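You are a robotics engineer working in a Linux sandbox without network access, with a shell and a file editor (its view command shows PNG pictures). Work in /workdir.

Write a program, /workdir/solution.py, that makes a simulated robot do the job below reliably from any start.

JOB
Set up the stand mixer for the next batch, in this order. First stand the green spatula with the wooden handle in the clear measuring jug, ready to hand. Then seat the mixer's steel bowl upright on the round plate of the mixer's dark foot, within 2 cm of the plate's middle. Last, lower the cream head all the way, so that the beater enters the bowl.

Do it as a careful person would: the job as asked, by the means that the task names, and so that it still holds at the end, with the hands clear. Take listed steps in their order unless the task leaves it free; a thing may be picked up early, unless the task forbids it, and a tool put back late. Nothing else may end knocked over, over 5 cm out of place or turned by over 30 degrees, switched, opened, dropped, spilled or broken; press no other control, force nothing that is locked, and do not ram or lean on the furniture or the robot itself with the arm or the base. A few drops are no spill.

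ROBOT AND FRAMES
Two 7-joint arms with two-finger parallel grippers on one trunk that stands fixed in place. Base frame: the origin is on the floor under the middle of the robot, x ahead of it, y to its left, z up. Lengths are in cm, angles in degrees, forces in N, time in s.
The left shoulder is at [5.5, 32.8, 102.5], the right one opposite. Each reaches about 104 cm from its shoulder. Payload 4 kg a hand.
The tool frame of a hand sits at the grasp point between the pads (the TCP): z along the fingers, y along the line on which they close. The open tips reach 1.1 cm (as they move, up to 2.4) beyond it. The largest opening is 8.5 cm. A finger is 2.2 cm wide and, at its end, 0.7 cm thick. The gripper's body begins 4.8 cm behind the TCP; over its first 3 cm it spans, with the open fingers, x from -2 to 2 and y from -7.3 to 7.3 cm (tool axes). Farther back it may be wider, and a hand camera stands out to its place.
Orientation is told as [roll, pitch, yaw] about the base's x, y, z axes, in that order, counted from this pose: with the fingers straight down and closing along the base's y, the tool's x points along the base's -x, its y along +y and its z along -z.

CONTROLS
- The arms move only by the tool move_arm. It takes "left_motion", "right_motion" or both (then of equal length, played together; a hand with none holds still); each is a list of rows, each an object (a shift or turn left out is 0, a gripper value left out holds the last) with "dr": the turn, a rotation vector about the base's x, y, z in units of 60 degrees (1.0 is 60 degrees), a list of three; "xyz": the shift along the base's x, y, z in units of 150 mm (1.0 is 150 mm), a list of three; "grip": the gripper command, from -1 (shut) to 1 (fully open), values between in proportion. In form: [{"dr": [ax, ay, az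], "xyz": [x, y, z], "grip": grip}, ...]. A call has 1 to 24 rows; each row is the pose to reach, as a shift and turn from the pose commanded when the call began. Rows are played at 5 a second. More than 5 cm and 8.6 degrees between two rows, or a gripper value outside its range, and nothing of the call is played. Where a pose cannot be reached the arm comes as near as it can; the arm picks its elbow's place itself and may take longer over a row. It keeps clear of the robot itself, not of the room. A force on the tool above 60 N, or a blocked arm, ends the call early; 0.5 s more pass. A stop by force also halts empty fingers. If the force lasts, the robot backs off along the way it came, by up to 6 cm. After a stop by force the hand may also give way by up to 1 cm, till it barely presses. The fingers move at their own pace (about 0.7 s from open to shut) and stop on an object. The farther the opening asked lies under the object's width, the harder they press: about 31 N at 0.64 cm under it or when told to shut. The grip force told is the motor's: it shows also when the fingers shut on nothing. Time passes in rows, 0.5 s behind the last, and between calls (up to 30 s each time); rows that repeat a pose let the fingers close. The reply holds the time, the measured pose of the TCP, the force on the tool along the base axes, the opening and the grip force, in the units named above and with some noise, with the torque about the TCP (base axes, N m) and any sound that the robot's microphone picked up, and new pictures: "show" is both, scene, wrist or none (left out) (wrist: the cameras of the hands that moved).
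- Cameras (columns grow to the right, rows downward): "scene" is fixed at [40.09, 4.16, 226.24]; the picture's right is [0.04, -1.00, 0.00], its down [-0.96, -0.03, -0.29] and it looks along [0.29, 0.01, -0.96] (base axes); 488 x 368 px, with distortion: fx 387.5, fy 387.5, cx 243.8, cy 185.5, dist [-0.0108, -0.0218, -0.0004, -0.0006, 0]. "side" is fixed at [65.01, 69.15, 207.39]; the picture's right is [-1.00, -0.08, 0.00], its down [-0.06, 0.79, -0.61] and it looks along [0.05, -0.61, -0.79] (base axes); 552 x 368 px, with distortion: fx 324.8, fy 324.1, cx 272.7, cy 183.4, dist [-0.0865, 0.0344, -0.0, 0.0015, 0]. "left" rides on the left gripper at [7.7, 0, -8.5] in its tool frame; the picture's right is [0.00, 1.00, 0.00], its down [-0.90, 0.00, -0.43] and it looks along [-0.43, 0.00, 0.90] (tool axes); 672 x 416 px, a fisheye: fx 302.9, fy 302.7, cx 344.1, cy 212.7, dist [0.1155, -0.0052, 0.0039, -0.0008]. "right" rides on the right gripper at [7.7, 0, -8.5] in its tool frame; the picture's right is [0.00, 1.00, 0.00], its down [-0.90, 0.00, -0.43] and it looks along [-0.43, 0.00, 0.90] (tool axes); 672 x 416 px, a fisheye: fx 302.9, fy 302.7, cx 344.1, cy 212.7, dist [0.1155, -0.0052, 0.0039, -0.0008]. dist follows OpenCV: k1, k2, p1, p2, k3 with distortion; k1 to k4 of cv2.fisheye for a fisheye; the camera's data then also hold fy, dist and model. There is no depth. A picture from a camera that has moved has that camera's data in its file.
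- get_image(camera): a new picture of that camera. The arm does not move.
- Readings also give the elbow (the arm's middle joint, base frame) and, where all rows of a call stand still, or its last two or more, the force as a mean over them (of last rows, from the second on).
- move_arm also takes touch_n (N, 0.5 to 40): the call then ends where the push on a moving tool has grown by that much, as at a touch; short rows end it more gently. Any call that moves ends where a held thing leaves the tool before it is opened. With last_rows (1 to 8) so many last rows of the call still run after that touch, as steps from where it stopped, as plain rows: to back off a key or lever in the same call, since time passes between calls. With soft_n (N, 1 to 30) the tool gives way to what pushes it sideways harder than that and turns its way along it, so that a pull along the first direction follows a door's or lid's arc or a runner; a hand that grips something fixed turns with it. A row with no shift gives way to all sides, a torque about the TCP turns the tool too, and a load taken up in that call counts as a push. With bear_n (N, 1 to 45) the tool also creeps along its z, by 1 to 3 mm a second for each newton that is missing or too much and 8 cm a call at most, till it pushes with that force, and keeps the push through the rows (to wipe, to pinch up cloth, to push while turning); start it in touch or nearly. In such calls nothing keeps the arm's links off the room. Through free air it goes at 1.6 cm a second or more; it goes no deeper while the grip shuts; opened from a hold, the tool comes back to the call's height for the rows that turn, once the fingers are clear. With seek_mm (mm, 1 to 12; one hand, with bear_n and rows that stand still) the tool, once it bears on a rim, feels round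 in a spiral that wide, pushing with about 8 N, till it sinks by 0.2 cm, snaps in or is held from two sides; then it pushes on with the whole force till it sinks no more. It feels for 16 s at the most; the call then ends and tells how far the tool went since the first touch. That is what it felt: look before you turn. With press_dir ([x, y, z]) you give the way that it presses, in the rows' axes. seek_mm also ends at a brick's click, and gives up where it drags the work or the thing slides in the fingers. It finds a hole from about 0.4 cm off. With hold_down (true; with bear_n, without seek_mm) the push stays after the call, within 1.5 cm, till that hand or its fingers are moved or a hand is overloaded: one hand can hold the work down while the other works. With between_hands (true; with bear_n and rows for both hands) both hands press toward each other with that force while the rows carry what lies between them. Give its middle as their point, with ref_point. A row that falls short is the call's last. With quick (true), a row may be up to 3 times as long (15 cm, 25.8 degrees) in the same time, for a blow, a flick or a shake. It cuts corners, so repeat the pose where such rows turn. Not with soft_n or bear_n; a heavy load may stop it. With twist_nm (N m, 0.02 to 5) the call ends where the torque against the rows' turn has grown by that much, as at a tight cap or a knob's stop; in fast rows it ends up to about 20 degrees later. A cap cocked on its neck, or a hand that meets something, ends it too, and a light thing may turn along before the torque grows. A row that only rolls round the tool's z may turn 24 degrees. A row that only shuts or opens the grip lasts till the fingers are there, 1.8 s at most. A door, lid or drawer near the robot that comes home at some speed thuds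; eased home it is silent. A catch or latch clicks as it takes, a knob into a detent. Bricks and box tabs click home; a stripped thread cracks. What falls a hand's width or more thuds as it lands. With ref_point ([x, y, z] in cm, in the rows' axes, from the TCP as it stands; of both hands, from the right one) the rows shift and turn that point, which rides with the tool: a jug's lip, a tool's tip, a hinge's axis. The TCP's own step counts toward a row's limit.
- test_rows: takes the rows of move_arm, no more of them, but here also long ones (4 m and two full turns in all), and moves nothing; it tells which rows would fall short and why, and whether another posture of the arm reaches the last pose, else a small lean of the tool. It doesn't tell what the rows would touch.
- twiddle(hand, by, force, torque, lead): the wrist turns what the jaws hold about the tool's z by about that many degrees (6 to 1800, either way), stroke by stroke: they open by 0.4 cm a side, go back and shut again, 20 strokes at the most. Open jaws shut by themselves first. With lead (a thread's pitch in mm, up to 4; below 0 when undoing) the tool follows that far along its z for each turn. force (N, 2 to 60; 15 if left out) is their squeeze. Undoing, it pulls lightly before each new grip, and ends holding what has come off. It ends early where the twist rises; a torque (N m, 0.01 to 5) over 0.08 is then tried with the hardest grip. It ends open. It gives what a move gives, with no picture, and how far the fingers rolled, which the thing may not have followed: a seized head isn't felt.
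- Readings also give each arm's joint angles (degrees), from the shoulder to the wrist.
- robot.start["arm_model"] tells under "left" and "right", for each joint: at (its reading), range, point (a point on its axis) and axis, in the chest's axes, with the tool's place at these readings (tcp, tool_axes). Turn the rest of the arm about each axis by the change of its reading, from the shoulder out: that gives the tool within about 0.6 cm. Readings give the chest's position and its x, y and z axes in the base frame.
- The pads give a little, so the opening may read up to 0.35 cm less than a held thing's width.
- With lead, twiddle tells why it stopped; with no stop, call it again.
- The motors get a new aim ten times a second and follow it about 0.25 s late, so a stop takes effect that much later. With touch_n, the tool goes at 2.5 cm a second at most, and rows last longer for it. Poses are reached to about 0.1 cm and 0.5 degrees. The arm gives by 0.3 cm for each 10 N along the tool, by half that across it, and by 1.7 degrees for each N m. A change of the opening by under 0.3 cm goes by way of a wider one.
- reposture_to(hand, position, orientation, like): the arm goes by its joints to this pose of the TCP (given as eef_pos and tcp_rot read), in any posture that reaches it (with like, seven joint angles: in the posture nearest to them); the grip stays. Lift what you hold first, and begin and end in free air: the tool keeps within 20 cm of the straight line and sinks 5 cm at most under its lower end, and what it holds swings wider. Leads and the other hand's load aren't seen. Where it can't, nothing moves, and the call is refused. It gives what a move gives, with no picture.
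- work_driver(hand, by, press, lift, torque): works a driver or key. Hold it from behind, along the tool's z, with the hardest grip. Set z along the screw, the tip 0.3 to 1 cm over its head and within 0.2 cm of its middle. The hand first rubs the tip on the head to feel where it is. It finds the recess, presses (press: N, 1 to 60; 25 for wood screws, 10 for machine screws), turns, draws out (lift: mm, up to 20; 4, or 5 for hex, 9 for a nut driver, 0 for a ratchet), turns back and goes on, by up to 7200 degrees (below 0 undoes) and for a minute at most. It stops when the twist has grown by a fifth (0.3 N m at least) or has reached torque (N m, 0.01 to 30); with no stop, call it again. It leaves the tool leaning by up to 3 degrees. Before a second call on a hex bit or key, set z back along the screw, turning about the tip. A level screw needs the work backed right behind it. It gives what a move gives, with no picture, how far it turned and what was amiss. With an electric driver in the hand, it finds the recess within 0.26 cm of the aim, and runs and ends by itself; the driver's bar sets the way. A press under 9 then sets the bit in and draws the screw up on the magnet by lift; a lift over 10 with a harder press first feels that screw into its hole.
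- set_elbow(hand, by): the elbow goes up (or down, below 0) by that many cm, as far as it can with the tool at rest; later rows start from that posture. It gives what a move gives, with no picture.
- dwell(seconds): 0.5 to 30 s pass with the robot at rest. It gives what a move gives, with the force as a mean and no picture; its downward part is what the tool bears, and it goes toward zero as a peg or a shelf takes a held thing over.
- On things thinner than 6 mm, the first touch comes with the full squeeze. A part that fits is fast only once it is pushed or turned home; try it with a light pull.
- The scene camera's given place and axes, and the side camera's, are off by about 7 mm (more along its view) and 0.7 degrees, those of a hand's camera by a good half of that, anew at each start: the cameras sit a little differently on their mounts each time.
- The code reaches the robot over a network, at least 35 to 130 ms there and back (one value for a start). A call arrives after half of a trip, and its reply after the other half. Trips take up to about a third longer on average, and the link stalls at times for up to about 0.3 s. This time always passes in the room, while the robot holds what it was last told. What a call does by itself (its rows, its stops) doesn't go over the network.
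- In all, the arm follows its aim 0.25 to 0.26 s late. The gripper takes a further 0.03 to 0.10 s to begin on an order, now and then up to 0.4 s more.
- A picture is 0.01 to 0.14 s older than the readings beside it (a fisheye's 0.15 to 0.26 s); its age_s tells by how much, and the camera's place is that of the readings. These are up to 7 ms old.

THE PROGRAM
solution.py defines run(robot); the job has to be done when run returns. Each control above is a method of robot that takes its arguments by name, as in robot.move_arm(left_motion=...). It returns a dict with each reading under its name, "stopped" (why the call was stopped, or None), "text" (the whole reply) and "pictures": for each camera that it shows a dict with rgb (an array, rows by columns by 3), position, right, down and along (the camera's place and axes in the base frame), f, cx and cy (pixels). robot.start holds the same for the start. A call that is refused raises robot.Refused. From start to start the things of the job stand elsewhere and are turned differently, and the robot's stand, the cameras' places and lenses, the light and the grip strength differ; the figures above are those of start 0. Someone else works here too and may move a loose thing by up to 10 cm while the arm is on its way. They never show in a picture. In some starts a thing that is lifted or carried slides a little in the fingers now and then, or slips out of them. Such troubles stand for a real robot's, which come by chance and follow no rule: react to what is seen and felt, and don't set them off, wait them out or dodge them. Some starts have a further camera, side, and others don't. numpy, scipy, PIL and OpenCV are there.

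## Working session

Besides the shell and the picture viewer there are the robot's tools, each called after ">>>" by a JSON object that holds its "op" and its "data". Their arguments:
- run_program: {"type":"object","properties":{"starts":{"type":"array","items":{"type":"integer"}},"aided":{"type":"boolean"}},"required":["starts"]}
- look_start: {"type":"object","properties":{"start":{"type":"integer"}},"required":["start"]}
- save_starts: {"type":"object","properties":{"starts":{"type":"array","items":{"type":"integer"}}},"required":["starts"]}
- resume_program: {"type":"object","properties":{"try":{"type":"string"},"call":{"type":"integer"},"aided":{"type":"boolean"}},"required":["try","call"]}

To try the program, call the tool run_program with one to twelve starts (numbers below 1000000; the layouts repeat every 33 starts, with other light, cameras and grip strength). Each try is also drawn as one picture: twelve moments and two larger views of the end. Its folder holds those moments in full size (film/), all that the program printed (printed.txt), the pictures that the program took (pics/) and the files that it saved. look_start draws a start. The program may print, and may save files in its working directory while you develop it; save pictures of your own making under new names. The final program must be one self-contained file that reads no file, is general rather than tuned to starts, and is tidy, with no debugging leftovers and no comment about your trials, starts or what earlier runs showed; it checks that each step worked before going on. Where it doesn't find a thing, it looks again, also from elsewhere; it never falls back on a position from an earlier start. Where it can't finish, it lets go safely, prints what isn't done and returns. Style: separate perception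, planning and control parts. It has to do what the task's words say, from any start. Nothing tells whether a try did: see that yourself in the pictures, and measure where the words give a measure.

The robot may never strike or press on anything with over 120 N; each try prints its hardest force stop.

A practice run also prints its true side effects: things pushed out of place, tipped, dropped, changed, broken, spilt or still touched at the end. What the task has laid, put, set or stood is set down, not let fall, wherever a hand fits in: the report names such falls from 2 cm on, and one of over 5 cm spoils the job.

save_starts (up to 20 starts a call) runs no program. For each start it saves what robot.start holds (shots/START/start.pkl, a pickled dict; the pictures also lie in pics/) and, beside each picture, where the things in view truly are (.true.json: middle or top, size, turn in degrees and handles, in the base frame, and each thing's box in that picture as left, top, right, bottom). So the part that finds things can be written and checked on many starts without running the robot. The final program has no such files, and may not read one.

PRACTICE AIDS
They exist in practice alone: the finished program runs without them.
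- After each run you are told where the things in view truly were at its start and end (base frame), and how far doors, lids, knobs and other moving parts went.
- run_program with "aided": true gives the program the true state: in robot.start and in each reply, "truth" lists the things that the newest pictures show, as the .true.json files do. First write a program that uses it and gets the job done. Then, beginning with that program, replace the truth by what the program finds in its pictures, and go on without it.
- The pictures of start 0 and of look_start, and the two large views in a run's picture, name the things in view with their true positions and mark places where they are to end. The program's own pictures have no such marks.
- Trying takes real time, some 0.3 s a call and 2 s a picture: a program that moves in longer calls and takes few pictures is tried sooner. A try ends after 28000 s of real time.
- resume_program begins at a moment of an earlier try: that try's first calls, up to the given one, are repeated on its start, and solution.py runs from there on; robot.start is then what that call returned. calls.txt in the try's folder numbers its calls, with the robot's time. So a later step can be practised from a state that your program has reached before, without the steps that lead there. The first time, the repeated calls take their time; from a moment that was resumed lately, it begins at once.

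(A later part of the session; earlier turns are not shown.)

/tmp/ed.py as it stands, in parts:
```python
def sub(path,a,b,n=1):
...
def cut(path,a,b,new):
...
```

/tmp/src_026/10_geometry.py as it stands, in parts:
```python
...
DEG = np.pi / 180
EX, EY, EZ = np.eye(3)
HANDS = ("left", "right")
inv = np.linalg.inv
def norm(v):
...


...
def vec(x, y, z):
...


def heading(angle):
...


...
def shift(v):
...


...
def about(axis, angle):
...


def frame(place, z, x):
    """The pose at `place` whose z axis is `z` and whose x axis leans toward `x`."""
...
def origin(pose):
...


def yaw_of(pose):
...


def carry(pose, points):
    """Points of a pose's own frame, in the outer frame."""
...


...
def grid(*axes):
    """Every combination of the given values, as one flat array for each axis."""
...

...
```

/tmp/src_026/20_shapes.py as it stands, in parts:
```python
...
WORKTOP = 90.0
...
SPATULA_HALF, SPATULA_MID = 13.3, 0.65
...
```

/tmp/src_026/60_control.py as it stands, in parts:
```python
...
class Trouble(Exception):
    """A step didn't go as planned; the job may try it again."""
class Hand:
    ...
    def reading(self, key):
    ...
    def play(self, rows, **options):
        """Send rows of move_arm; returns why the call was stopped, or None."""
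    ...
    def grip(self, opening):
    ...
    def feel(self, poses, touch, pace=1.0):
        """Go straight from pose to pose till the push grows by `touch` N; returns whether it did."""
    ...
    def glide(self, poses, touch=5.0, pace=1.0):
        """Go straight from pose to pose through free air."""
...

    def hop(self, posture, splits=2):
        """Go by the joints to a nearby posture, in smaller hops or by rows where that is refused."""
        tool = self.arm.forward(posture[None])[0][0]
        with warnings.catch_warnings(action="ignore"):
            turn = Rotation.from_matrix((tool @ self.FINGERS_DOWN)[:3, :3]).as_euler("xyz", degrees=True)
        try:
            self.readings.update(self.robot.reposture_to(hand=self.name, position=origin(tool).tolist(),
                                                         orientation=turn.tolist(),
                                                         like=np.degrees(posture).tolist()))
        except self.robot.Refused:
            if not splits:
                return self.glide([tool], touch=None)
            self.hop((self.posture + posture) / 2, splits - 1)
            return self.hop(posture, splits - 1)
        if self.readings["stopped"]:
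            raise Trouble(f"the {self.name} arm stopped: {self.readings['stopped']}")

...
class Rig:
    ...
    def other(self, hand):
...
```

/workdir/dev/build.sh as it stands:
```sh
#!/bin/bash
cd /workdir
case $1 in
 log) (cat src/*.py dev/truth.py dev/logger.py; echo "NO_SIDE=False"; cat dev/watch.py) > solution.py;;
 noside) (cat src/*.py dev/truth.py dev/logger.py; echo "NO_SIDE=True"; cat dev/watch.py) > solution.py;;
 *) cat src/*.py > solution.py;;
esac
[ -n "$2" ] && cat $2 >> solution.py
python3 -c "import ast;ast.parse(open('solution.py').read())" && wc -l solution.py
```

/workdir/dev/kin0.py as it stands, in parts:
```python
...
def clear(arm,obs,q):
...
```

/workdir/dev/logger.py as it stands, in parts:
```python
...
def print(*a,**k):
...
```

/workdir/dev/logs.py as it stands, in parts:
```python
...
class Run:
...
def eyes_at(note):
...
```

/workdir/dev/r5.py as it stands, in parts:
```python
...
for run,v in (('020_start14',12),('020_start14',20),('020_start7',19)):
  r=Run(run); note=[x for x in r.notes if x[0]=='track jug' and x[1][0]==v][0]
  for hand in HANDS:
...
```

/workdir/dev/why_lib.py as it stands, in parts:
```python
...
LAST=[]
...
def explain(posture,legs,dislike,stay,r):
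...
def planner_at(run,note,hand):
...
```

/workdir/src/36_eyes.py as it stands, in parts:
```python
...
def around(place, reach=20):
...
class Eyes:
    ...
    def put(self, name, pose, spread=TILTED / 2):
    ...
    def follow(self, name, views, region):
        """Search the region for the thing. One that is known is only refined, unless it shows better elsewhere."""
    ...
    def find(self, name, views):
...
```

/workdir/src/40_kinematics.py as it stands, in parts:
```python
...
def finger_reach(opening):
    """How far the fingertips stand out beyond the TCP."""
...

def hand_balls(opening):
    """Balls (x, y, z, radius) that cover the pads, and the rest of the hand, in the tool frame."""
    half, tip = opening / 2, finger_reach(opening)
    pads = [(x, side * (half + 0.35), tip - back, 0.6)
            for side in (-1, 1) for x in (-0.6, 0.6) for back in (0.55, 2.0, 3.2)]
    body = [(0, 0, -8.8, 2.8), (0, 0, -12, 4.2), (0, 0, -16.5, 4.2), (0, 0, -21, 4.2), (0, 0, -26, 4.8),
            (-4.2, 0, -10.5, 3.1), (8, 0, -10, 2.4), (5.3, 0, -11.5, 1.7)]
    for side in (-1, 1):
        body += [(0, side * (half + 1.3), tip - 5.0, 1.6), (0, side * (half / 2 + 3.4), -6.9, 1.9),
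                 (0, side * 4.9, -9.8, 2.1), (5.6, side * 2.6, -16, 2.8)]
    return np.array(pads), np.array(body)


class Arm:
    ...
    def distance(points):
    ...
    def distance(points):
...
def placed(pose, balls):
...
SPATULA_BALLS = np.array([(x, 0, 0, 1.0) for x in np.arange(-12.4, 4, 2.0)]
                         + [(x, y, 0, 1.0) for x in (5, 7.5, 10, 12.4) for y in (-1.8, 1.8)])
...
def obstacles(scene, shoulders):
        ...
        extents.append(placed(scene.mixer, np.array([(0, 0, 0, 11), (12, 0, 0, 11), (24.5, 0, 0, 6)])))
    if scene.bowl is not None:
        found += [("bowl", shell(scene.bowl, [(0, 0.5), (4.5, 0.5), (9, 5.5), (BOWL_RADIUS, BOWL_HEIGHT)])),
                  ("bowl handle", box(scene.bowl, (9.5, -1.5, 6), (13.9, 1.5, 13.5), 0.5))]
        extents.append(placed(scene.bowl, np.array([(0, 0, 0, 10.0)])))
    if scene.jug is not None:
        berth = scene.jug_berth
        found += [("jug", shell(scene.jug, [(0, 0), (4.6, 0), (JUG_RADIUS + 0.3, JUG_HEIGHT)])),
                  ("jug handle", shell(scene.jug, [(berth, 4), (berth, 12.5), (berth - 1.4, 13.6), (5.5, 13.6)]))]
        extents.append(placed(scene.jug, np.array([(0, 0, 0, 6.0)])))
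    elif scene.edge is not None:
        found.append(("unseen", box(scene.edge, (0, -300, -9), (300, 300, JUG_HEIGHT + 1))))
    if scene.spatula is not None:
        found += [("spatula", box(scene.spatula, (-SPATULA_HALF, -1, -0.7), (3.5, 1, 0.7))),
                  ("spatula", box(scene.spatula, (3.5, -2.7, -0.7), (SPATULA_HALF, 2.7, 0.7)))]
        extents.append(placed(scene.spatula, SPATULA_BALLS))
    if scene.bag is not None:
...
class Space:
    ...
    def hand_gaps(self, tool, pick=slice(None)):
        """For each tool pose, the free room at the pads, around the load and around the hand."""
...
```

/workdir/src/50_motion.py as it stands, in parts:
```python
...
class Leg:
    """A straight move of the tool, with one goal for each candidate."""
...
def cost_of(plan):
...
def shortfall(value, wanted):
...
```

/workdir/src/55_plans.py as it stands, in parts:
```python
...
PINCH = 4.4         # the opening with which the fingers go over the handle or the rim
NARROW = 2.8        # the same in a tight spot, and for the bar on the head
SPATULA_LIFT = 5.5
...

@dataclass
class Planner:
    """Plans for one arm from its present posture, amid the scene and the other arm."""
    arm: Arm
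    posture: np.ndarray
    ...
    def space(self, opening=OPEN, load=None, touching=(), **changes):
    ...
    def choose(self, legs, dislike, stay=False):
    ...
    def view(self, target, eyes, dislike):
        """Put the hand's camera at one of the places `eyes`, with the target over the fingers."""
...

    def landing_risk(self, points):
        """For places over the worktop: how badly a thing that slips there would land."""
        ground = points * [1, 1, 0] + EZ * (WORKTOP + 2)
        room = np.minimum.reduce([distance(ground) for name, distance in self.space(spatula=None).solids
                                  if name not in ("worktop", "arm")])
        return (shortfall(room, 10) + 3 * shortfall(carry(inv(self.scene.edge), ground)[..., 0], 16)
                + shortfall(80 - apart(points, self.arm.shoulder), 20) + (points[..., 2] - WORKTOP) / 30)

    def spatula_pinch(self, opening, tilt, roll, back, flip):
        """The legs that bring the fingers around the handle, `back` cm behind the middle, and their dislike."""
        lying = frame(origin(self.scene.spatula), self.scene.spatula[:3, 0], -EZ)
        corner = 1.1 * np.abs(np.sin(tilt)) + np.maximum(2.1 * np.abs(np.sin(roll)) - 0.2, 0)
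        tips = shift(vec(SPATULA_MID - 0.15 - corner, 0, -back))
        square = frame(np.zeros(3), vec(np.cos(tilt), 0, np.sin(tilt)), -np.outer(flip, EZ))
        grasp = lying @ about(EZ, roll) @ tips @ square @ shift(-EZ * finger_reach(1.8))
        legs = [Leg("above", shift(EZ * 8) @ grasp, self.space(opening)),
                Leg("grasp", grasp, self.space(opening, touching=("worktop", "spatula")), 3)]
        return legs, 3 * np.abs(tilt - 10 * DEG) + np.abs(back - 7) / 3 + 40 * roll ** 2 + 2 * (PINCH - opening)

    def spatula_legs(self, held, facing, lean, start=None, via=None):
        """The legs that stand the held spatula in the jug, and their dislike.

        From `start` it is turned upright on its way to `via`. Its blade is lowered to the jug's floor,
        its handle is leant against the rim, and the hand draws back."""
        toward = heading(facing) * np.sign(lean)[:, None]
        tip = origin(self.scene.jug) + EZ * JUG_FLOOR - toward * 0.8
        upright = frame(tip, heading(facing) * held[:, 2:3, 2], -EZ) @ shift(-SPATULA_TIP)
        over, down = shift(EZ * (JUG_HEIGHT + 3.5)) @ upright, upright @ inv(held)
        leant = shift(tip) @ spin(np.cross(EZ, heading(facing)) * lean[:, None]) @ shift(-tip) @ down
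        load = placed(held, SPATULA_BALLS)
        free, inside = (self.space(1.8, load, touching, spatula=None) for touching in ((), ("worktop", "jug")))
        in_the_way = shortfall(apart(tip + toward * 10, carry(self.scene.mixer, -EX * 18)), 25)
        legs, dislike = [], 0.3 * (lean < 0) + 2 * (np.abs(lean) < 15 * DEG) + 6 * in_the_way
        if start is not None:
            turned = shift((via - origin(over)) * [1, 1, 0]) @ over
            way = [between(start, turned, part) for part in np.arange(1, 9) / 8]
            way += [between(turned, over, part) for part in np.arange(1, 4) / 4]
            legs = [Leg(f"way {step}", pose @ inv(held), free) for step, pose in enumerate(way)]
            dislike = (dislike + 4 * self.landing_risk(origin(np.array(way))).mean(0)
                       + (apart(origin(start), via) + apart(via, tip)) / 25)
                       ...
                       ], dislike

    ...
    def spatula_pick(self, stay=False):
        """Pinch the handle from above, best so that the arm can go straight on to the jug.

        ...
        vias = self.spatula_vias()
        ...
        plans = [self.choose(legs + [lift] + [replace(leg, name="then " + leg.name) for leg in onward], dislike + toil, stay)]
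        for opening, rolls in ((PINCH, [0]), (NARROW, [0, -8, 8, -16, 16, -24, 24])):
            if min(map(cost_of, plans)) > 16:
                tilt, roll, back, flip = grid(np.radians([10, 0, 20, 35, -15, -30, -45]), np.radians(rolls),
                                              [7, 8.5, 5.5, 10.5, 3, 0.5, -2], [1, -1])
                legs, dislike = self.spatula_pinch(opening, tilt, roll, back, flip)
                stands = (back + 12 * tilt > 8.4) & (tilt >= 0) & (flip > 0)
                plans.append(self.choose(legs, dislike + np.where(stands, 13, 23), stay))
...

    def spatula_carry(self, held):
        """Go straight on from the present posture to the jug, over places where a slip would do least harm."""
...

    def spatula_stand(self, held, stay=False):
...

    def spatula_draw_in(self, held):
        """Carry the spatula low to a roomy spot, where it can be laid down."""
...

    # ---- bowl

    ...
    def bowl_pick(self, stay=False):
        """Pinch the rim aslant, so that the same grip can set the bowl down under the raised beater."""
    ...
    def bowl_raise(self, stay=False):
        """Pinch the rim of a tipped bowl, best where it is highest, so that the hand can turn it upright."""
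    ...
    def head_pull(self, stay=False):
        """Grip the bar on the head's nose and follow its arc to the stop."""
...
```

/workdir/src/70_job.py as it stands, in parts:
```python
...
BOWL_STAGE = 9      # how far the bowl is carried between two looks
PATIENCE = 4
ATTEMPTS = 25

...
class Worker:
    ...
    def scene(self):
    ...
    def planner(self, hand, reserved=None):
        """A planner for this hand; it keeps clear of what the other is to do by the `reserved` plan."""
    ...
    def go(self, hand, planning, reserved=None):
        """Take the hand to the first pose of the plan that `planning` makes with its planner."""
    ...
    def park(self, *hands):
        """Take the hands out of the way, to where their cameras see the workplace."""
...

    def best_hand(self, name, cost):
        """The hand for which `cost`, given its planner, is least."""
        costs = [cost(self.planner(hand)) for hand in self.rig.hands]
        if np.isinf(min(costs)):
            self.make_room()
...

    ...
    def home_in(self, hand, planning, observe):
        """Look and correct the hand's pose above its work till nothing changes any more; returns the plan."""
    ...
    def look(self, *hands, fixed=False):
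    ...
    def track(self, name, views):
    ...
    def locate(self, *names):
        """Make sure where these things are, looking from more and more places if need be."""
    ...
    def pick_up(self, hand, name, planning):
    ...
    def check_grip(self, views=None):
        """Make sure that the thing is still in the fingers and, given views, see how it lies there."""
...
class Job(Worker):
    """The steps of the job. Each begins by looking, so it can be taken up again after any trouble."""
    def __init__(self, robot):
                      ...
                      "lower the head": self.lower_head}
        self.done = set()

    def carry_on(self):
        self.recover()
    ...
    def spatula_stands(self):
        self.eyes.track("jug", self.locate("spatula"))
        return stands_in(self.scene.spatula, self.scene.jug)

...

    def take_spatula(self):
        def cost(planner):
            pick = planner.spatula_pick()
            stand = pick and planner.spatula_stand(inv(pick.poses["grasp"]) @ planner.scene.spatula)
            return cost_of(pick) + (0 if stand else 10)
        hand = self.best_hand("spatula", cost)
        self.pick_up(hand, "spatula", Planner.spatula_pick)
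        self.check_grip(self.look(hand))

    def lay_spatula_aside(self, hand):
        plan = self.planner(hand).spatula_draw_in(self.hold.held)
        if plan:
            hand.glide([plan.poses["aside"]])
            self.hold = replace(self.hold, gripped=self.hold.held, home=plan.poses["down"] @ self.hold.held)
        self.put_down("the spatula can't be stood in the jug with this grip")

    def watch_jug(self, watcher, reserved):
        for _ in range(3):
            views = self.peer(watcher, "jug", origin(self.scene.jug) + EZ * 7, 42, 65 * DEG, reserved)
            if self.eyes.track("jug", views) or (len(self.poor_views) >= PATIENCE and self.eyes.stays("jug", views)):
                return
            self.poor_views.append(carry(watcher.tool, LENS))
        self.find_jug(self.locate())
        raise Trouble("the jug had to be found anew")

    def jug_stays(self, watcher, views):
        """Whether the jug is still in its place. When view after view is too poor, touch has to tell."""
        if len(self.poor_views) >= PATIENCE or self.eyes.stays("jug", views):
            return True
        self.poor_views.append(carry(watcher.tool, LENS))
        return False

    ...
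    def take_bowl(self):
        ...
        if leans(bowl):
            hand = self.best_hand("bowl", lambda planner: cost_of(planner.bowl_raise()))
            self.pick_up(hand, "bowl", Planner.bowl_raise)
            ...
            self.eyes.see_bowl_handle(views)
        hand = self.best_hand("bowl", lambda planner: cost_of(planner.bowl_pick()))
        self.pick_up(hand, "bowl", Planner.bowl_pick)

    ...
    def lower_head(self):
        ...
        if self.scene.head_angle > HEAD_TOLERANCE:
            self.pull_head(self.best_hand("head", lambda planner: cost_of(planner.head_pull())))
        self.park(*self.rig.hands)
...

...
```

```bash
cd /workdir; OMP_NUM_THREADS=1 python3 dev/w2.py 027_start80 18 26 34 41; cat > dev/drag.py <<'E'

# ---- dev test: dragging the spatula under the closed fingertips
def stand_spatula(self):
    self.locate('spatula'); hand=self.rig.hands[1]; hand.grip(0)
    for x,tilt,force,move in ((8,0,6,(0,-8,0)),(8,0,6,(6,0,0)),(-3,0,6,(0,8,0)),(0,0,6,(-5,0,0)),(8,30,6,(0,-6,0)),(8,30,3,(0,6,0)),(1,30,3,(4,0,0))):
        sp=self.scene.spatula; p=carry(sp,EX*x); 
        tool=frame(p+EZ*3,vec(np.sin(tilt*DEG),0,-np.cos(tilt*DEG)),-EX)@shift(-EZ*2.4)
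        def planning(P): return P.choose([Leg('a',(shift(EZ*4)@tool)[None],P.space(0))],np.zeros(1))
        self.go(hand,planning); hand.glide([tool])
        t=hand.feel([shift(-EZ*4)@tool],touch=2); z0=carry(hand.tool,EZ*2.4)
        rows=[{'xyz':(np.array(move)*k/10/15).tolist()} for k in range(1,11)]
        st=hand.play(rows,bear_n=force,press_dir=[0,0,-1]); z1=carry(hand.tool,EZ*2.4); f=hand.reading('ft_force')
        hand.glide([shift(EZ*10)@hand.tool],touch=None); self.eyes.track('spatula',self.look(hand,fixed=True)); new=self.scene.spatula
        print('DRAG',x,tilt,force,move,'touched',t,z0,'finger',z1-z0,'point',carry(new,EX*x)-p,'turn',(yaw_of(new)-yaw_of(sp))/DEG,f,st)
Job.stand_spatula=stand_spatula; Job.seat_bowl=Job.lower_head=lambda s:None; ATTEMPTS=1
E
dev/build.sh log dev/drag.py
```

```text
18 own 4.39 tips in spatula [-6.96  0.13 -0.46] z 90.33 lowest 90.61 tool z in sp [-0.  0. -1.] tool y [-0. -1. -0.] tilt -0 roll -0
26 own 4.46 tips in spatula [-7.02  0.   -0.53] z 90.15 lowest 90.24 tool z in sp [ 0.18 -0.   -0.98] tool y [ 0.  1. -0.] tilt 10 roll -0
34 own 4.36 tips in spatula [-6.94  0.11 -0.26] z 90.44 lowest 90.53 tool z in sp [ 0.17  0.   -0.99] tool y [-0.  1.  0.] tilt 10 roll 0
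41 own 4.39 tips in spatula [-6.88 -0.02 -0.32] z 90.35 lowest 90.45 tool z in sp [ 0.17 -0.   -0.99] tool y [-0.  1. -0.] tilt 10 roll -0
2433 solution.py
```

>>> {"op": "run_program", "data": {"starts": [88], "aided": true}}

```text
start 88: the program ran to its end; ended at 148 s after 93 calls; force stops 0; side effects: none; picture: runs/028_start88/film.png
truly, at the start (base frame, cm): silicone spatula middle [48.7, -20.5, 90.6], turned -96.0 degrees; jug top [70.3, -34.2, 90.4], turned 25.0 degrees; mixer bowl middle [70.2, 24.0, 97.5], turned 0.0 degrees; stand mixer middle [76.3, -1.1, 101.2], turned -91.0 degrees; stand mixer head middle [85.8, -1.3, 126.2], turned to 49.5 degrees (shut 0.0, open 50.0); measuring jug middle [71.6, -33.6, 97.2], turned 25.0 degrees; dial middle [59.7, 61.0, 94.8], turned to 0.0 degrees (shut 0.0, open 355.0); kitchen timer middle [59.7, 61.0, 91.7], turned -90.0 degrees
truly, at the end (base frame, cm): silicone spatula middle [54.9, -19.3, 90.6], turned -85.0 degrees; jug top [70.3, -34.2, 90.4], turned 25.0 degrees; mixer bowl middle [70.2, 24.0, 97.5], turned 0.0 degrees; stand mixer middle [76.3, -1.1, 101.2], turned -91.0 degrees; stand mixer head middle [85.8, -1.3, 126.2], turned to 49.5 degrees (shut 0.0, open 50.0); measuring jug middle [71.6, -33.6, 97.2], turned 25.0 degrees; stand mixer beater middle [68.8, -1.1, 122.3], turned to 0.0 degrees (shut 0.0, open 180.0)
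truly, parts that move: stand mixer head turns from 0 (shut) to 50 (open) degrees: 49.5 at the start, 49.5 to 49.5 on the way, 49.5 at the end; dial turns from 0 (shut) to 355 (open) degrees: 0 at the start, 0 to 0 on the way, 0 at the end; stand mixer beater turns from 0 (shut) to 180 (open) degrees: 0 at the start, 0 to 0 on the way, 0 at the end; stand mixer speed dial turns from 0 (shut) to 120 (open) degrees: 0 at the start, 0 to 0 on the way, 0 at the end; right dry goods cupboard sliding door slides from 0 (shut) to 440 (open) mm: 0 at the start, 0 to 0 on the way, 0 at the end
DRAG 8 0 6 (0, -8, 0) touched True [ 47.44 -28.15  91.15] finger [ 0.12 -7.91 -0.02] point [ 0.1  -7.55 -0.03] turn -0.23404329550338157 [-0.4  1.6  5.4] None
DRAG 8 0 6 (6, 0, 0) touched True [ 47.7  -35.66  91.18] finger [ 5.86  0.1  -0.05] point [ 5.64  0.03 -0.  ] turn 1.450874453416371 [-4.4 -0.5  7.1] None
DRAG -3 0 6 (0, 8, 0) touched True [ 54.35 -24.7   90.99] finger [ 0.15  8.07 -0.01] point [-0.01  7.52  0.02] turn 2.148428619748839 [-0.1  0.   6. ] None
DRAG 0 0 6 (-5, 0, 0) touched True [ 54.19 -20.12  91.03] finger [-4.93 -0.02  0.  ] point [-3.81 -0.45 -0.09] turn 42.87106699755429 [ 0.7 -0.2  5.8] None
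DRAG 8 30 6 (0, -6, 0) touched True [ 55.48 -26.78  91.64] finger [-0.02 -5.9  -0.18] point [ 0.31 -4.39 -0.04] turn -0.41771174164073605 [-1.4  1.7  5.2] None
DRAG 8 30 3 (0, 6, 0) touched True [ 55.81 -31.32  91.7 ] finger [0.02 6.11 0.  ] point [0.06 5.65 0.01] turn 0.72909432133201 [0.  0.3 4.6] None
DRAG 1 30 3 (4, 0, 0) touched True [ 51.22 -20.16  91.37] finger [3.98 0.   0.14] point [ 3.49 -0.05  0.07] turn -35.48795681431506 [-2.1  0.7  3.8] None
Done: the spatula stands in the jug, the bowl is on the plate and the head is down.
== end call 93 t=148 cpu=32 pictures 37
```

```bash
cd /workdir; cat > dev/w5.py <<'E'
exec(open('/workdir/dev/why_lib.py').read())
r=Run('027_start85')
for vn in (12,24,35,42,54,61,68,74,87,94,130):
    note=[n for n in r.notes if n[0]=='find spatula' and n[1][0]==vn][0]
    e=eyes_at(note); views=[r.view(j) for j in note[1]]
    t=time.time(); fit,s=e.follow('bag',views,around(origin(e.belief.poses['bag']))); p=fit.poses['bag']
    print(vn,origin(p),round(yaw_of(p)/DEG),round(np.arccos(p[2,2])/DEG),round(s,2),[ (k,v.get('middle')) for k,v in note[2].items() if 'bag' in k],round(time.time()-t,1))
E
OMP_NUM_THREADS=1 python3 dev/w5.py; cat src/10_geometry.py
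```

```text
12 [ 93.85 -57.01  90.04] 179 0 0.58 [('paper bread bag', None)] 0.8
24 [ 97.89 -58.01  90.04] 175 0 0.54 [('paper bread bag', None)] 0.7
35 [ 98.12 -57.87  90.07] 174 0 0.54 [('paper bread bag', None)] 0.7
42 [ 98.9  -57.31  90.09] 174 0 0.53 [('paper bread bag', None)] 0.7
54 [ 99.37 -57.08  90.1 ] 173 0 0.53 [('paper bread bag', None)] 0.7
61 [ 99.98 -57.3   90.1 ] 171 0 0.54 [('paper bread bag', None)] 0.7
68 [100.82 -57.25  90.09] 168 0 0.54 [('paper bread bag', None)] 0.7
74 [100.86 -57.29  90.03] 168 0 0.53 [('paper bread bag', None)] 0.7
87 [101.32 -57.23  90.02] 167 0 0.53 [('paper bread bag', None)] 0.6
94 [101.88 -57.2   90.04] 163 0 0.53 [('paper bread bag', None)] 0.6
130 [101.8  -57.3   89.88] 164 1 0.47 [('paper bread bag', None)] 0.6
"""Set up the stand mixer: spatula into the jug, bowl onto the plate, head down.

The file has five parts: geometry, the shapes of the things, perception, planning and control;
the job at the end ties them together. Lengths are in cm and angles in radians. A pose is a
4 x 4 matrix in the base frame, and most helpers also take stacks of poses.
"""
import itertools
import warnings
from contextlib import suppress
from dataclasses import dataclass, replace
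from functools import cache, cached_property

import cv2
import numpy as np
from scipy import ndimage
from scipy.sparse import coo_matrix
from scipy.sparse.csgraph import dijkstra
from scipy.spatial import ConvexHull, cKDTree
from scipy.spatial.transform import Rotation

# ======================================================================================
# Geometry
# ======================================================================================

DEG = np.pi / 180
EX, EY, EZ = np.eye(3)
HANDS = ("left", "right")
inv = np.linalg.inv


def norm(v):
    return np.linalg.norm(v, axis=-1)


def unit(v):
    return v / (norm(v)[..., None] + 1e-12)


def vec(x, y, z):
    return np.stack(np.broadcast_arrays(x, y, z), -1).astype(float)


def heading(angle):
    return vec(np.cos(angle), np.sin(angle), 0)


def bearing(v):
    return np.arctan2(v[..., 1], v[..., 0])


def wrapped(angle):
    return (angle + np.pi) % (2 * np.pi) - np.pi


def shift(v):
    v = np.asarray(v, float)
    pose = np.tile(np.eye(4), v.shape[:-1] + (1, 1))
    pose[..., :3, 3] = v
    return pose


def spin(rotvec):
    rotvec = np.asarray(rotvec, float)
    pose = shift(np.zeros_like(rotvec))
    pose[..., :3, :3] = Rotation.from_rotvec(rotvec.reshape(-1, 3)).as_matrix().reshape(
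        rotvec.shape[:-1] + (3, 3))
    return pose


def about(axis, angle):
    return spin(np.multiply.outer(angle, axis))


def frame(place, z, x):
    """The pose at `place` whose z axis is `z` and whose x axis leans toward `x`."""
    place, z, x = np.broadcast_arrays(place, unit(z), x)
    y = unit(np.cross(z, x))
    pose = shift(place)
    pose[..., :3, :3] = np.stack([np.cross(y, z), y, z], -1)
    return pose


def origin(pose):
    return pose[..., :3, 3]


def yaw_of(pose):
    return bearing(pose[..., :3, 0])


def carry(pose, points):
    """Points of a pose's own frame, in the outer frame."""
    points = np.asarray(points, float)
    if points.ndim == 1:
        return pose[..., :3, :3] @ points + origin(pose)
    return points @ np.swapaxes(pose[..., :3, :3], -1, -2) + origin(pose)[..., None, :]


def difference(start, goal):
    """The shift and the rotation vector that take one pose to another, in the outer axes."""
    turn = goal[..., :3, :3] @ np.swapaxes(start[..., :3, :3], -1, -2)
    rotvec = Rotation.from_matrix(turn.reshape(-1, 3, 3)).as_rotvec()
    return origin(goal) - origin(start), rotvec.reshape(turn.shape[:-1])


def nudged(pose, move, rotvec):
    """The pose shifted, and turned about its own origin, in the outer axes."""
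    return shift(origin(pose) + move) @ spin(rotvec) @ shift(-origin(pose)) @ pose


def between(start, goal, part):
    move, rotvec = difference(start, goal)
    return nudged(start, move * part, rotvec * part)


def apart(a, b):
    """The distance between two places, seen from above."""
    return norm((a - b)[..., :2])


def grid(*axes):
    """Every combination of the given values, as one flat array for each axis."""
    return [a.ravel() for a in np.meshgrid(*axes, indexing="ij")]


def circle(radius, height, count=48):
    return heading(np.linspace(0, 2 * np.pi, count + 1)) * radius + EZ * height
```

```bash
cd /workdir; rm -rf /tmp/src_027; cp -r src /tmp/src_027; python3 - <<'E'
exec(open('/tmp/ed.py').read())
P='src/55_plans.py'
cut(P,'    def spatula_pinch(','    def spatula_legs(','''    def spatula_pinch(self, opening, tilt, roll, back, flip, depth=0.7):
        """The legs that bring the fingers around the handle, `back` cm behind the middle, and their dislike.

        The tips reach `depth` cm below the handle's axis, or as far as the worktop lets them."""
        lying = frame(origin(self.scene.spatula), self.scene.spatula[:3, 0], -EZ)
        square = frame(np.zeros(3), vec(np.cos(tilt), 0, np.sin(tilt)), -np.outer(flip, EZ))
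        grasp = lying @ about(EZ, roll) @ shift(vec(depth, 0, -back)) @ square @ shift(-EZ * finger_reach(1.8))
        raised = np.maximum(WORKTOP + 0.1 - carry(grasp, tip_corners(1.8))[..., 2].min(1), 0)
        grasp = shift(np.outer(raised, EZ)) @ grasp
        legs = [Leg("above", shift(EZ * 8) @ grasp, self.space(opening)),
                Leg("grasp", grasp, self.space(opening, touching=("worktop", "spatula")), 3)]
        return legs, (3 * np.abs(tilt - 10 * DEG) + np.abs(back - 7) / 3 + 40 * roll ** 2 + 2 * (PINCH - opening)
                      - 2 * np.maximum(depth - raised - 0.7, 0))

''')
sub(P,'''((PINCH, [0]), (NARROW, [0, -8, 8, -16, 16, -24, 24]))''','''((PINCH, [0]), (NARROW, [0, -8, 8, -16, 16]))''')
sub(P,'''                tilt, roll, back, flip = grid(np.radians([10, 0, 20, 35, -15, -30, -45]), np.radians(rolls),
                                              [7, 8.5, 5.5, 10.5, 3, 0.5, -2], [1, -1])
                legs, dislike = self.spatula_pinch(opening, tilt, roll, back, flip)
''','''                tilt, roll, back, flip, depth = grid(np.radians([10, 0, 20, 35, -15, -30, -45]), np.radians(rolls),
                                                     [7, 8.5, 5.5, 10.5, 3, 0.5, -2], [1, -1], [0.5, 1.5])
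                legs, dislike = self.spatula_pinch(opening, tilt, roll, back, flip, depth)
''')
cut(P,'    def spatula_draw_in(','    # ---- bowl','''    def resting_places(self, moves, turns):
        """The spatula's poses on the worktop after these shifts and turns, and how cramped each of them is."""
        spatula = self.scene.spatula
        place = (origin(spatula) + moves) * [1, 1, 0] + EZ * (WORKTOP + SPATULA_MID)
        lying = frame(place, EZ * spatula[2, 2], heading(yaw_of(spatula) + turns))
        risk = self.landing_risk(carry(lying, np.outer([-11, -5, 0, 5, 11], EX))).mean(1)
        grasps = replace(self, scene=replace(self.scene, spatula=lying)).spatula_pinch(
            PINCH, *np.outer([10 * DEG, 0, 7, 1], np.ones(len(lying))))[0]
        room = np.minimum.reduce([self.space(PINCH, spatula=None).hand_gaps(leg.goal)[:, 2] for leg in grasps])
        return lying, 10 * risk + 8 * shortfall(room, 2.5) + norm(moves) / 10

    def spatula_draw_in(self, held):
        """Carry the spatula low to a roomy spot, where it can be laid down."""
        x, y, turn = grid(np.arange(-18, 19, 3), np.arange(-18, 19, 3), np.arange(-60, 61, 20) * DEG)
        lying, cramped = self.resting_places(vec(x, y, 0), turn)
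        down, load = lying @ inv(held), placed(held, SPATULA_BALLS)
        legs = [Leg("aside", shift(EZ * SPATULA_LIFT) @ down, self.space(1.8, load, spatula=None)),
                Leg("down", down, self.space(1.8, load, ("worktop",), spatula=None))]
        return self.choose(legs, cramped - 4 * np.abs(turn), stay=True)

    def spatula_slides(self):
        """The best few shifts along which the lying spatula can slide to a roomier spot, and their dislike."""
        moves = vec(*grid(*[np.arange(-21, 22, 3)] * 2), 0)
        cramped = self.resting_places(moves, 0)[1]
        swept = carry(shift(np.multiply.outer(np.linspace(0, 1, 12), moves)) @ self.scene.spatula, SPATULA_BALLS[:, :3])
        room = self.room_amid_things(swept)
        cramped[(room < np.minimum(room[0], 1.5) - 0.3).any((0, 2))] = np.inf
        best = np.argsort(cramped)[:8]
        best = best[cramped[best] < cramped[norm(moves).argmin()] - 1.5]
        return moves[best], cramped[best]

    def spatula_slide(self, stay=False):
        """Press on the spatula with the shut fingertips, which need little room, and draw it out of a tight spot."""
        spatula, (moves, cramped) = self.scene.spatula, self.spatula_slides()
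        if not len(moves) or abs(spatula[2, 0]) > 0.45 or spatula[2, 3] > WORKTOP + 6:
            return None
        move, spot, lean, side, roll = grid(np.arange(len(moves)), [8, 11, 5, 1, -5, -11], np.radians([0, 20, 35, 50]),
                                            *[np.arange(0, 360, 45) * DEG] * 2)
        fingers = about(EZ, side) @ about(EY, np.pi + lean) @ about(EZ, roll)
        corners = carry(fingers, tip_corners(0))
        lowest = np.exp(-4 * (corners[..., 2:] - corners[..., 2:].min(1, keepdims=True)))
        pressed = shift(carry(spatula, np.outer(spot, EX)) + EZ * 0.5 - (corners * lowest).sum(1) / lowest.sum(1)) @ fingers
        slid, beneath = shift(moves[move]) @ pressed, ("worktop", "foot", "spatula")
        legs = [Leg("above", shift(EZ * 3) @ pressed @ shift(-EZ * 6), self.space(0)),
                Leg("pressed", pressed, self.space(0, touching=beneath), 3),
                Leg("slid", slid, self.space(0, touching=beneath, spatula=None), 6),
                Leg("clear", shift(EZ * 6) @ slid, self.space(0, spatula=None))]
        return self.choose(legs, cramped[move] + 2 * lean + np.abs(spot - 8) / 8 + 1.5 * (spot < 3), stay)

''')
sub(P,'''    def landing_risk(self, points):
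        """For places over the worktop: how badly a thing that slips there would land."""
        ground = points * [1, 1, 0] + EZ * (WORKTOP + 2)
        room = np.minimum.reduce([distance(ground) for name, distance in self.space(spatula=None).solids
                                  if name not in ("worktop", "arm")])
        return (shortfall(room, 10) + 3 * shortfall(carry(inv(self.scene.edge), ground)[..., 0], 16)
''','''    def room_amid_things(self, points):
        return np.minimum.reduce([distance(points) for name, distance in self.space(spatula=None).solids
                                  if name not in ("worktop", "arm")])

    def landing_risk(self, points):
        """For places over the worktop: how badly a thing that slips there would land."""
        ground = points * [1, 1, 0] + EZ * (WORKTOP + 2)
        return (shortfall(self.room_amid_things(ground), 10)
                + 3 * shortfall(carry(inv(self.scene.edge), ground)[..., 0], 16)
''')
K='src/40_kinematics.py'
sub(K,'''def hand_balls(opening):''','''def tip_corners(opening):
    """The outer corners of the fingertips in the tool frame."""
    return vec(*grid([-1.1, 1.1], np.array([-1, 1]) * (opening / 2 + 0.7)), finger_reach(opening))


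def hand_balls(opening):''')
sub(K,'(berth - 1.4, 13.6), (5.5, 13.6)','(berth - 1.4, 13.6), (5, 13.6)')
sub('src/60_control.py','''    def hop(self, posture''','''    def wipe(self, move, force):
        """Shift the tool while it presses down with this force."""
        count = min(int(norm(move)) + 1, 24)
        stopped = self.play([{"xyz": (move / 15 * step / count).tolist()} for step in range(1, count + 1)],
                            bear_n=force, press_dir=[0, 0, -1])
        if stopped:
            raise Trouble(f"the {self.name} arm stopped: {stopped}")

    def hop(self, posture''')
E
grep -n "Pose\|def spatula_pinch" src/55_plans.py
```

```text
79:    def spatula_pinch(self, opening, tilt, roll, back, flip, depth=0.7):
```

```bash
cd /workdir; python3 - <<'E'
exec(open('/tmp/ed.py').read())
P='src/55_plans.py'
cut(P,'    def spatula_pinch(','    def spatula_legs(','''    def spatula_pinch(self, opening, tilt, roll, back, flip, depth=0.7):
        """The legs that bring the fingers around the handle, and their dislike."""
        grasp, bite = handle_grasp(self.scene.spatula, tilt, roll, back, flip, depth)
        legs = [Leg("above", shift(EZ * 8) @ grasp, self.space(opening)),
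                Leg("grasp", grasp, self.space(opening, touching=("worktop", "spatula")), 3)]
        return legs, (3 * np.abs(tilt - 10 * DEG) + np.abs(back - 7) / 3 + 40 * roll ** 2 + 2 * (PINCH - opening)
                      - 2 * np.maximum(bite - 0.7, 0))

''')
sub(P,'''

@dataclass
class Planner:''','''

def handle_grasp(spatula, tilt=10 * DEG, roll=0.0, back=7.0, flip=1.0, depth=0.7):
    """Tool poses that pinch the handle `back` cm behind the middle, and how far the tips reach below its axis.

    That is `depth` cm, or as far as the worktop lets them."""
    lying = frame(origin(spatula), spatula[..., :3, 0], -EZ)
    square = frame(np.zeros(3), vec(np.cos(tilt), 0, np.sin(tilt)), -np.multiply.outer(flip, EZ))
    grasp = lying @ about(EZ, roll) @ shift(vec(depth, 0, -back)) @ square @ shift(-EZ * finger_reach(1.8))
    raised = np.maximum(WORKTOP + 0.1 - carry(grasp, tip_corners(1.8))[..., 2].min(1), 0)
    return shift(np.outer(raised, EZ)) @ grasp, depth - raised


@dataclass
class Planner:''')
sub(P,'''        grasps = replace(self, scene=replace(self.scene, spatula=lying)).spatula_pinch(
            PINCH, *np.outer([10 * DEG, 0, 7, 1], np.ones(len(lying))))[0]
        room = np.minimum.reduce([self.space(PINCH, spatula=None).hand_gaps(leg.goal)[:, 2] for leg in grasps])
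''','''        grasp, space = handle_grasp(lying)[0], self.space(PINCH, spatula=None)
        room = np.minimum(space.hand_gaps(grasp), space.hand_gaps(shift(EZ * 8) @ grasp))[:, 2]
''')
sub(P,'''    def spatula_carry(''','''    def spatula_outlook(self):
        """The plan for picking up the spatula; dearer if that grip can't stand it in the jug."""
        pick = self.spatula_pick()
        if pick and not self.spatula_stand(inv(pick.poses["grasp"]) @ self.scene.spatula):
            pick.cost += 10
        return pick

    def spatula_carry(''')
J='src/70_job.py'
cut(J,'    def best_hand(','        if np.isinf(min(costs))','''    def costs(self, planning):
        return [cost_of(planning(self.planner(hand))) for hand in self.rig.hands]

    def best_hand(self, name, costs):
''')
cut(J,'    def take_spatula(','    def lay_spatula_aside','''    def take_spatula(self):
        costs = self.costs(Planner.spatula_outlook)
        if min(costs) > CRAMPED and self.slides < 2:
            self.slides += 1
            self.slide_spatula()
        self.slides = 0
        hand = self.best_hand("spatula", costs)
        self.pick_up(hand, "spatula", Planner.spatula_pick)
        self.check_grip(self.look(hand))

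    def slide_spatula(self):
        """Slide the spatula to where it can be gripped better, if there is such a place and a way."""
        costs = self.costs(Planner.spatula_slide)
        if np.isinf(min(costs)):
            return
        hand = self.best_hand("spatula", costs)
        self.park(self.rig.other(hand))
        hand.grip(0)
        self.go(hand, Planner.spatula_slide)
        plan = self.home_in(hand, Planner.spatula_slide, lambda: self.track("spatula", self.look(hand, fixed=True)))
        pressed = plan.poses["pressed"]
        if not hand.feel([shift(-EZ * 0.8) @ pressed], touch=2) or norm(origin(hand.tool) - origin(pressed)) > 1.2:
            hand.glide([plan.poses["above"]], touch=None)
            raise Trouble("the fingertips don't come to rest on the spatula")
        move = origin(plan.poses["slid"]) - origin(pressed)
        hand.wipe(move, force=4)
        self.eyes.put("spatula", shift(move) @ self.scene.spatula)
        hand.glide([plan.poses["clear"]], touch=None)
        raise Trouble("the spatula had to be slid out of a tight spot")

''')
sub(J,'lambda planner: cost_of(planner.bowl_raise())','self.costs(Planner.bowl_raise)')
sub(J,'lambda planner: cost_of(planner.bowl_pick())','self.costs(Planner.bowl_pick)')
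sub(J,'lambda planner: cost_of(planner.head_pull())','self.costs(Planner.head_pull)')
sub(J,'''        self.done = set()
''','''        self.done = set()
        self.slides = 0     # of the spatula, since the last try at gripping it
''')
sub(J,'''PATIENCE = 4
''','''CRAMPED = 20        # the cost of a grip on the spatula from which a better place for it is sought
PATIENCE = 4
''')
sub(J,'''        self.eyes.track("jug", self.locate("spatula"))
''','''        views = self.locate("spatula")
        self.eyes.track("jug", views)
        self.eyes.find("bag", views)
''')
E
cat > dev/w6.py <<'E'
exec(open('/workdir/dev/why_lib.py').read())
for run,vns in (('027_start85',(24,42,54,94)),('026_start82',(58,65,92)),('027_start80',(12,20))):
  r=Run(run)
  for vn in vns:
    note=[n for n in r.notes if n[0]=='track jug' and n[1][0]==vn][0]
    for hand in HANDS:
        P=planner_at(run,note,hand); e=eyes_at(note); e.find('bag',[r.view(j) for j in note[1]]); P.scene=e.scene()
        t=time.time(); pick=P.spatula_outlook(); t1=time.time(); LAST.clear(); sl=P.spatula_slide(); sp=P.scene.spatula
        print(run,vn,hand,origin(sp),round(yaw_of(sp)/DEG),'pick %.1f'%cost_of(pick),'slide %.1f'%cost_of(sl),'%.1fs %.1fs'%(t1-t,time.time()-t1),end=' ')
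        if sl:
            m=origin(sl.poses['slid'])-origin(sl.poses['pressed']); P.scene=replace(P.scene,spatula=shift(m)@sp)
            print(m,'spot',carry(inv(sp),carry(sl.poses['pressed'],EZ*2.4)),'z',sl.poses['pressed'][:3,2],'then %.1f'%cost_of(P.spatula_outlook()))
        else:
            print()
            if LAST and hand=='right': explain(*LAST[0])
E
OMP_NUM_THREADS=1 python3 dev/w6.py
```

```text
027_start85 24 left [ 84.03 -45.79  92.5 ] 130 pick inf slide inf 0.0s 0.1s 
027_start85 24 right [ 84.03 -45.79  92.5 ] 130 pick inf slide 11.2 0.0s 1.1s [-12.   0.   0.] spot [ 1.24 -1.    1.12] z [ 0.41  0.41 -0.82] then 21.9
027_start85 42 left [ 84.38 -45.61  91.61] 130 pick inf slide inf 0.0s 0.1s 
027_start85 42 right [ 84.38 -45.61  91.61] 130 pick inf slide 11.5 0.0s 0.9s [-12.   0.   0.] spot [ 0.98 -0.58  0.84] z [ 0.41  0.41 -0.82] then 34.5
027_start85 54 left [ 84.78 -45.29  90.78] 128 pick inf slide inf 0.0s 0.1s 
027_start85 54 right [ 84.78 -45.29  90.78] 128 pick inf slide 11.6 0.0s 0.8s [-12.   0.   0.] spot [ 1.06 -0.53  0.87] z [ 0.41  0.41 -0.82] then 37.1
027_start85 94 left [ 86.63 -41.75  90.77] 145 pick inf slide inf 0.0s 0.1s 
027_start85 94 right [ 86.63 -41.75  90.77] 145 pick inf slide 16.7 0.0s 0.6s [-15.  -3.   0.] spot [ 0.92 -0.43  1.02] z [ 0.54  0.54 -0.64] then 37.1
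026_start82 58 left [ 58.56 -28.1   90.69] 96 pick 38.8 slide 16.0 0.4s 0.4s [-3. 15.  0.] spot [ 7.27 -0.59  0.84] z [ 0.24 -0.24 -0.94] then 36.9
026_start82 58 right [ 58.56 -28.1   90.69] 96 pick 37.7 slide 9.6 0.5s 0.7s [  3. -21.   0.] spot [ 4.91 -0.89  1.12] z [ 0.57 -0.   -0.82] then 10.2
026_start82 65 left [ 58.99 -28.04  90.71] 101 pick 38.3 slide 16.1 0.5s 0.4s [-3. 15.  0.] spot [ 7.22 -0.52  0.84] z [ 0.24 -0.24 -0.94] then 37.4
026_start82 65 right [ 58.99 -28.04  90.71] 101 pick 37.9 slide 9.3 0.6s 0.6s [  3. -21.   0.] spot [ 7.9  -0.52  0.87] z [ 0.57 -0.   -0.82] then 10.2
026_start82 92 left [ 60.91 -29.57  90.71] 92 pick 44.9 slide 18.2 0.4s 0.4s [-6. 12.  0.] spot [ 7.16 -0.35  0.81] z [ 0.24 -0.24 -0.94] then 36.1
026_start82 92 right [ 60.91 -29.57  90.71] 92 pick 39.0 slide 9.5 0.5s 0.5s [  0. -21.   0.] spot [ 7.97 -0.89  1.12] z [ 0.57 -0.   -0.82] then 9.5
027_start80 12 left [57.52 -0.91 90.77] 95 pick 34.9 slide 17.0 0.5s 0.3s [ 3. 12.  0.] spot [ 8.  -0.   0.5] z [ 0. -0. -1.] then 16.2
027_start80 12 right [57.52 -0.91 90.77] 95 pick 34.2 slide 18.9 0.6s 0.4s [3. 6. 0.] spot [ 8.6  -0.72  0.84] z [ 0.24  0.24 -0.94] then 14.8
027_start80 20 left [60.54  7.76 90.66] 74 pick 14.1 slide 7.8 1.0s 0.7s [ 6. 21.  0.] spot [ 7.31 -0.59  0.81] z [ 0.24 -0.24 -0.94] then 12.8
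027_start80 20 right [60.54  7.76 90.66] 74 pick 13.4 slide inf 1.4s 0.0s 
```

```bash
cd /workdir; cat > dev/w7.py <<'E'
exec(open('/workdir/dev/why_lib.py').read())
run='027_start85'; r=Run(run); vn=54
note=[n for n in r.notes if n[0]=='track jug' and n[1][0]==vn][0]
P=planner_at(run,note,'right'); e=eyes_at(note); e.find('bag',[r.view(j) for j in note[1]]); P.scene=e.scene(); sp=P.scene.spatula
print('edge',origin(P.scene.edge),yaw_of(P.scene.edge)/DEG,P.arm.shoulder,P.spatula_slides())
for dx in (-9,-12,-15,-18,-21):
    row=''
    for dy in (-12,-6,0,6,12,18):
        Q=replace(P,scene=replace(P.scene,spatula=shift([dx,dy,0])@sp)); p=Q.spatula_pick(); o=Q.spatula_outlook()
        row+='  %5.1f %5.1f (%4.1f)'%(cost_of(p),cost_of(o),P.resting_places(np.array([[dx,dy,0.]]),0)[1][0])
    print(dx,row)
Q=replace(P,scene=replace(P.scene,spatula=shift([-12,0,0])@sp)); LAST.clear(); Q.spatula_outlook()
for x in LAST: explain(*x)
E
OMP_NUM_THREADS=1 python3 dev/w7.py
```

```text
edge [54.6  0.2 90. ] 0.20807794792414194 [  5.5  -32.81 102.48] (array([[-12.,   0.,   0.],
       [-12.,  -3.,   0.],
       [-15.,   0.,   0.],
       [-15.,   3.,   0.],
       [-15.,  -3.,   0.],
       [-12.,  -6.,   0.],
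       [-12.,   3.,   0.],
       [-15.,  -6.,   0.]]), array([4.98, 5.03, 5.13, 5.18, 5.41, 5.51, 5.52, 5.82]))
-9    26.3  36.3 (23.3)   26.2  36.2 (15.7)   28.1  38.1 (11.4)   35.7  45.7 (21.9)    inf   inf (58.2)    inf   inf (60.9)
-12    26.2  36.2 ( 7.2)   26.2  36.2 ( 5.5)   27.1  37.1 ( 5.0)   33.3  43.3 (17.9)    inf   inf (49.6)   30.4  40.4 (76.3)
-15    26.1  36.1 ( 7.0)   25.4  35.4 ( 5.8)   23.3  23.3 ( 5.1)   21.8  21.8 (12.9)   29.9  39.9 (34.9)   29.0  39.0 (62.3)
-18    25.4  35.4 ( 8.6)   23.0  23.0 ( 7.7)   20.8  20.8 ( 7.1)   13.7  13.7 ( 8.8)   24.2  24.2 (36.0)   27.6  37.6 (43.8)
-21    23.7  23.7 (12.2)   20.3  20.3 (11.4)   12.5  12.5 (11.0)   11.8  11.8 (10.9)   20.5  20.5 (27.5)   24.0  24.0 (43.1)
    right ['then down', 'then leant', 'then clear']  n 972 reach 0 plan None 
    right ['above', 'grasp']  n 196 reach 78 plan 37.1 free 32 best [(152, 2.3, ('spatula', 'hand', 3)), (153, 2.3, ('spatula', 'hand', 3)), (113, 2.0, ('jug handle', 'hand', 3))]
    right ['above', 'grasp']  n 980 reach 394 plan 29.5 free 208 best [(666, 2.1, ('spatula', 'hand', 3)), (664, 2.1, ('spatula', 'hand', 3)), (660, 2.1, ('spatula', 'hand', 3))]
    right ['down', 'leant', 'clear']  n 144 reach 52 plan None free 0 best [(142, -2.8, ('jug handle', 'hand', 5)), (138, -2.8, ('jug handle', 'hand', 5)), (2, -2.8, ('jug handle', 'hand', 5))]
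```

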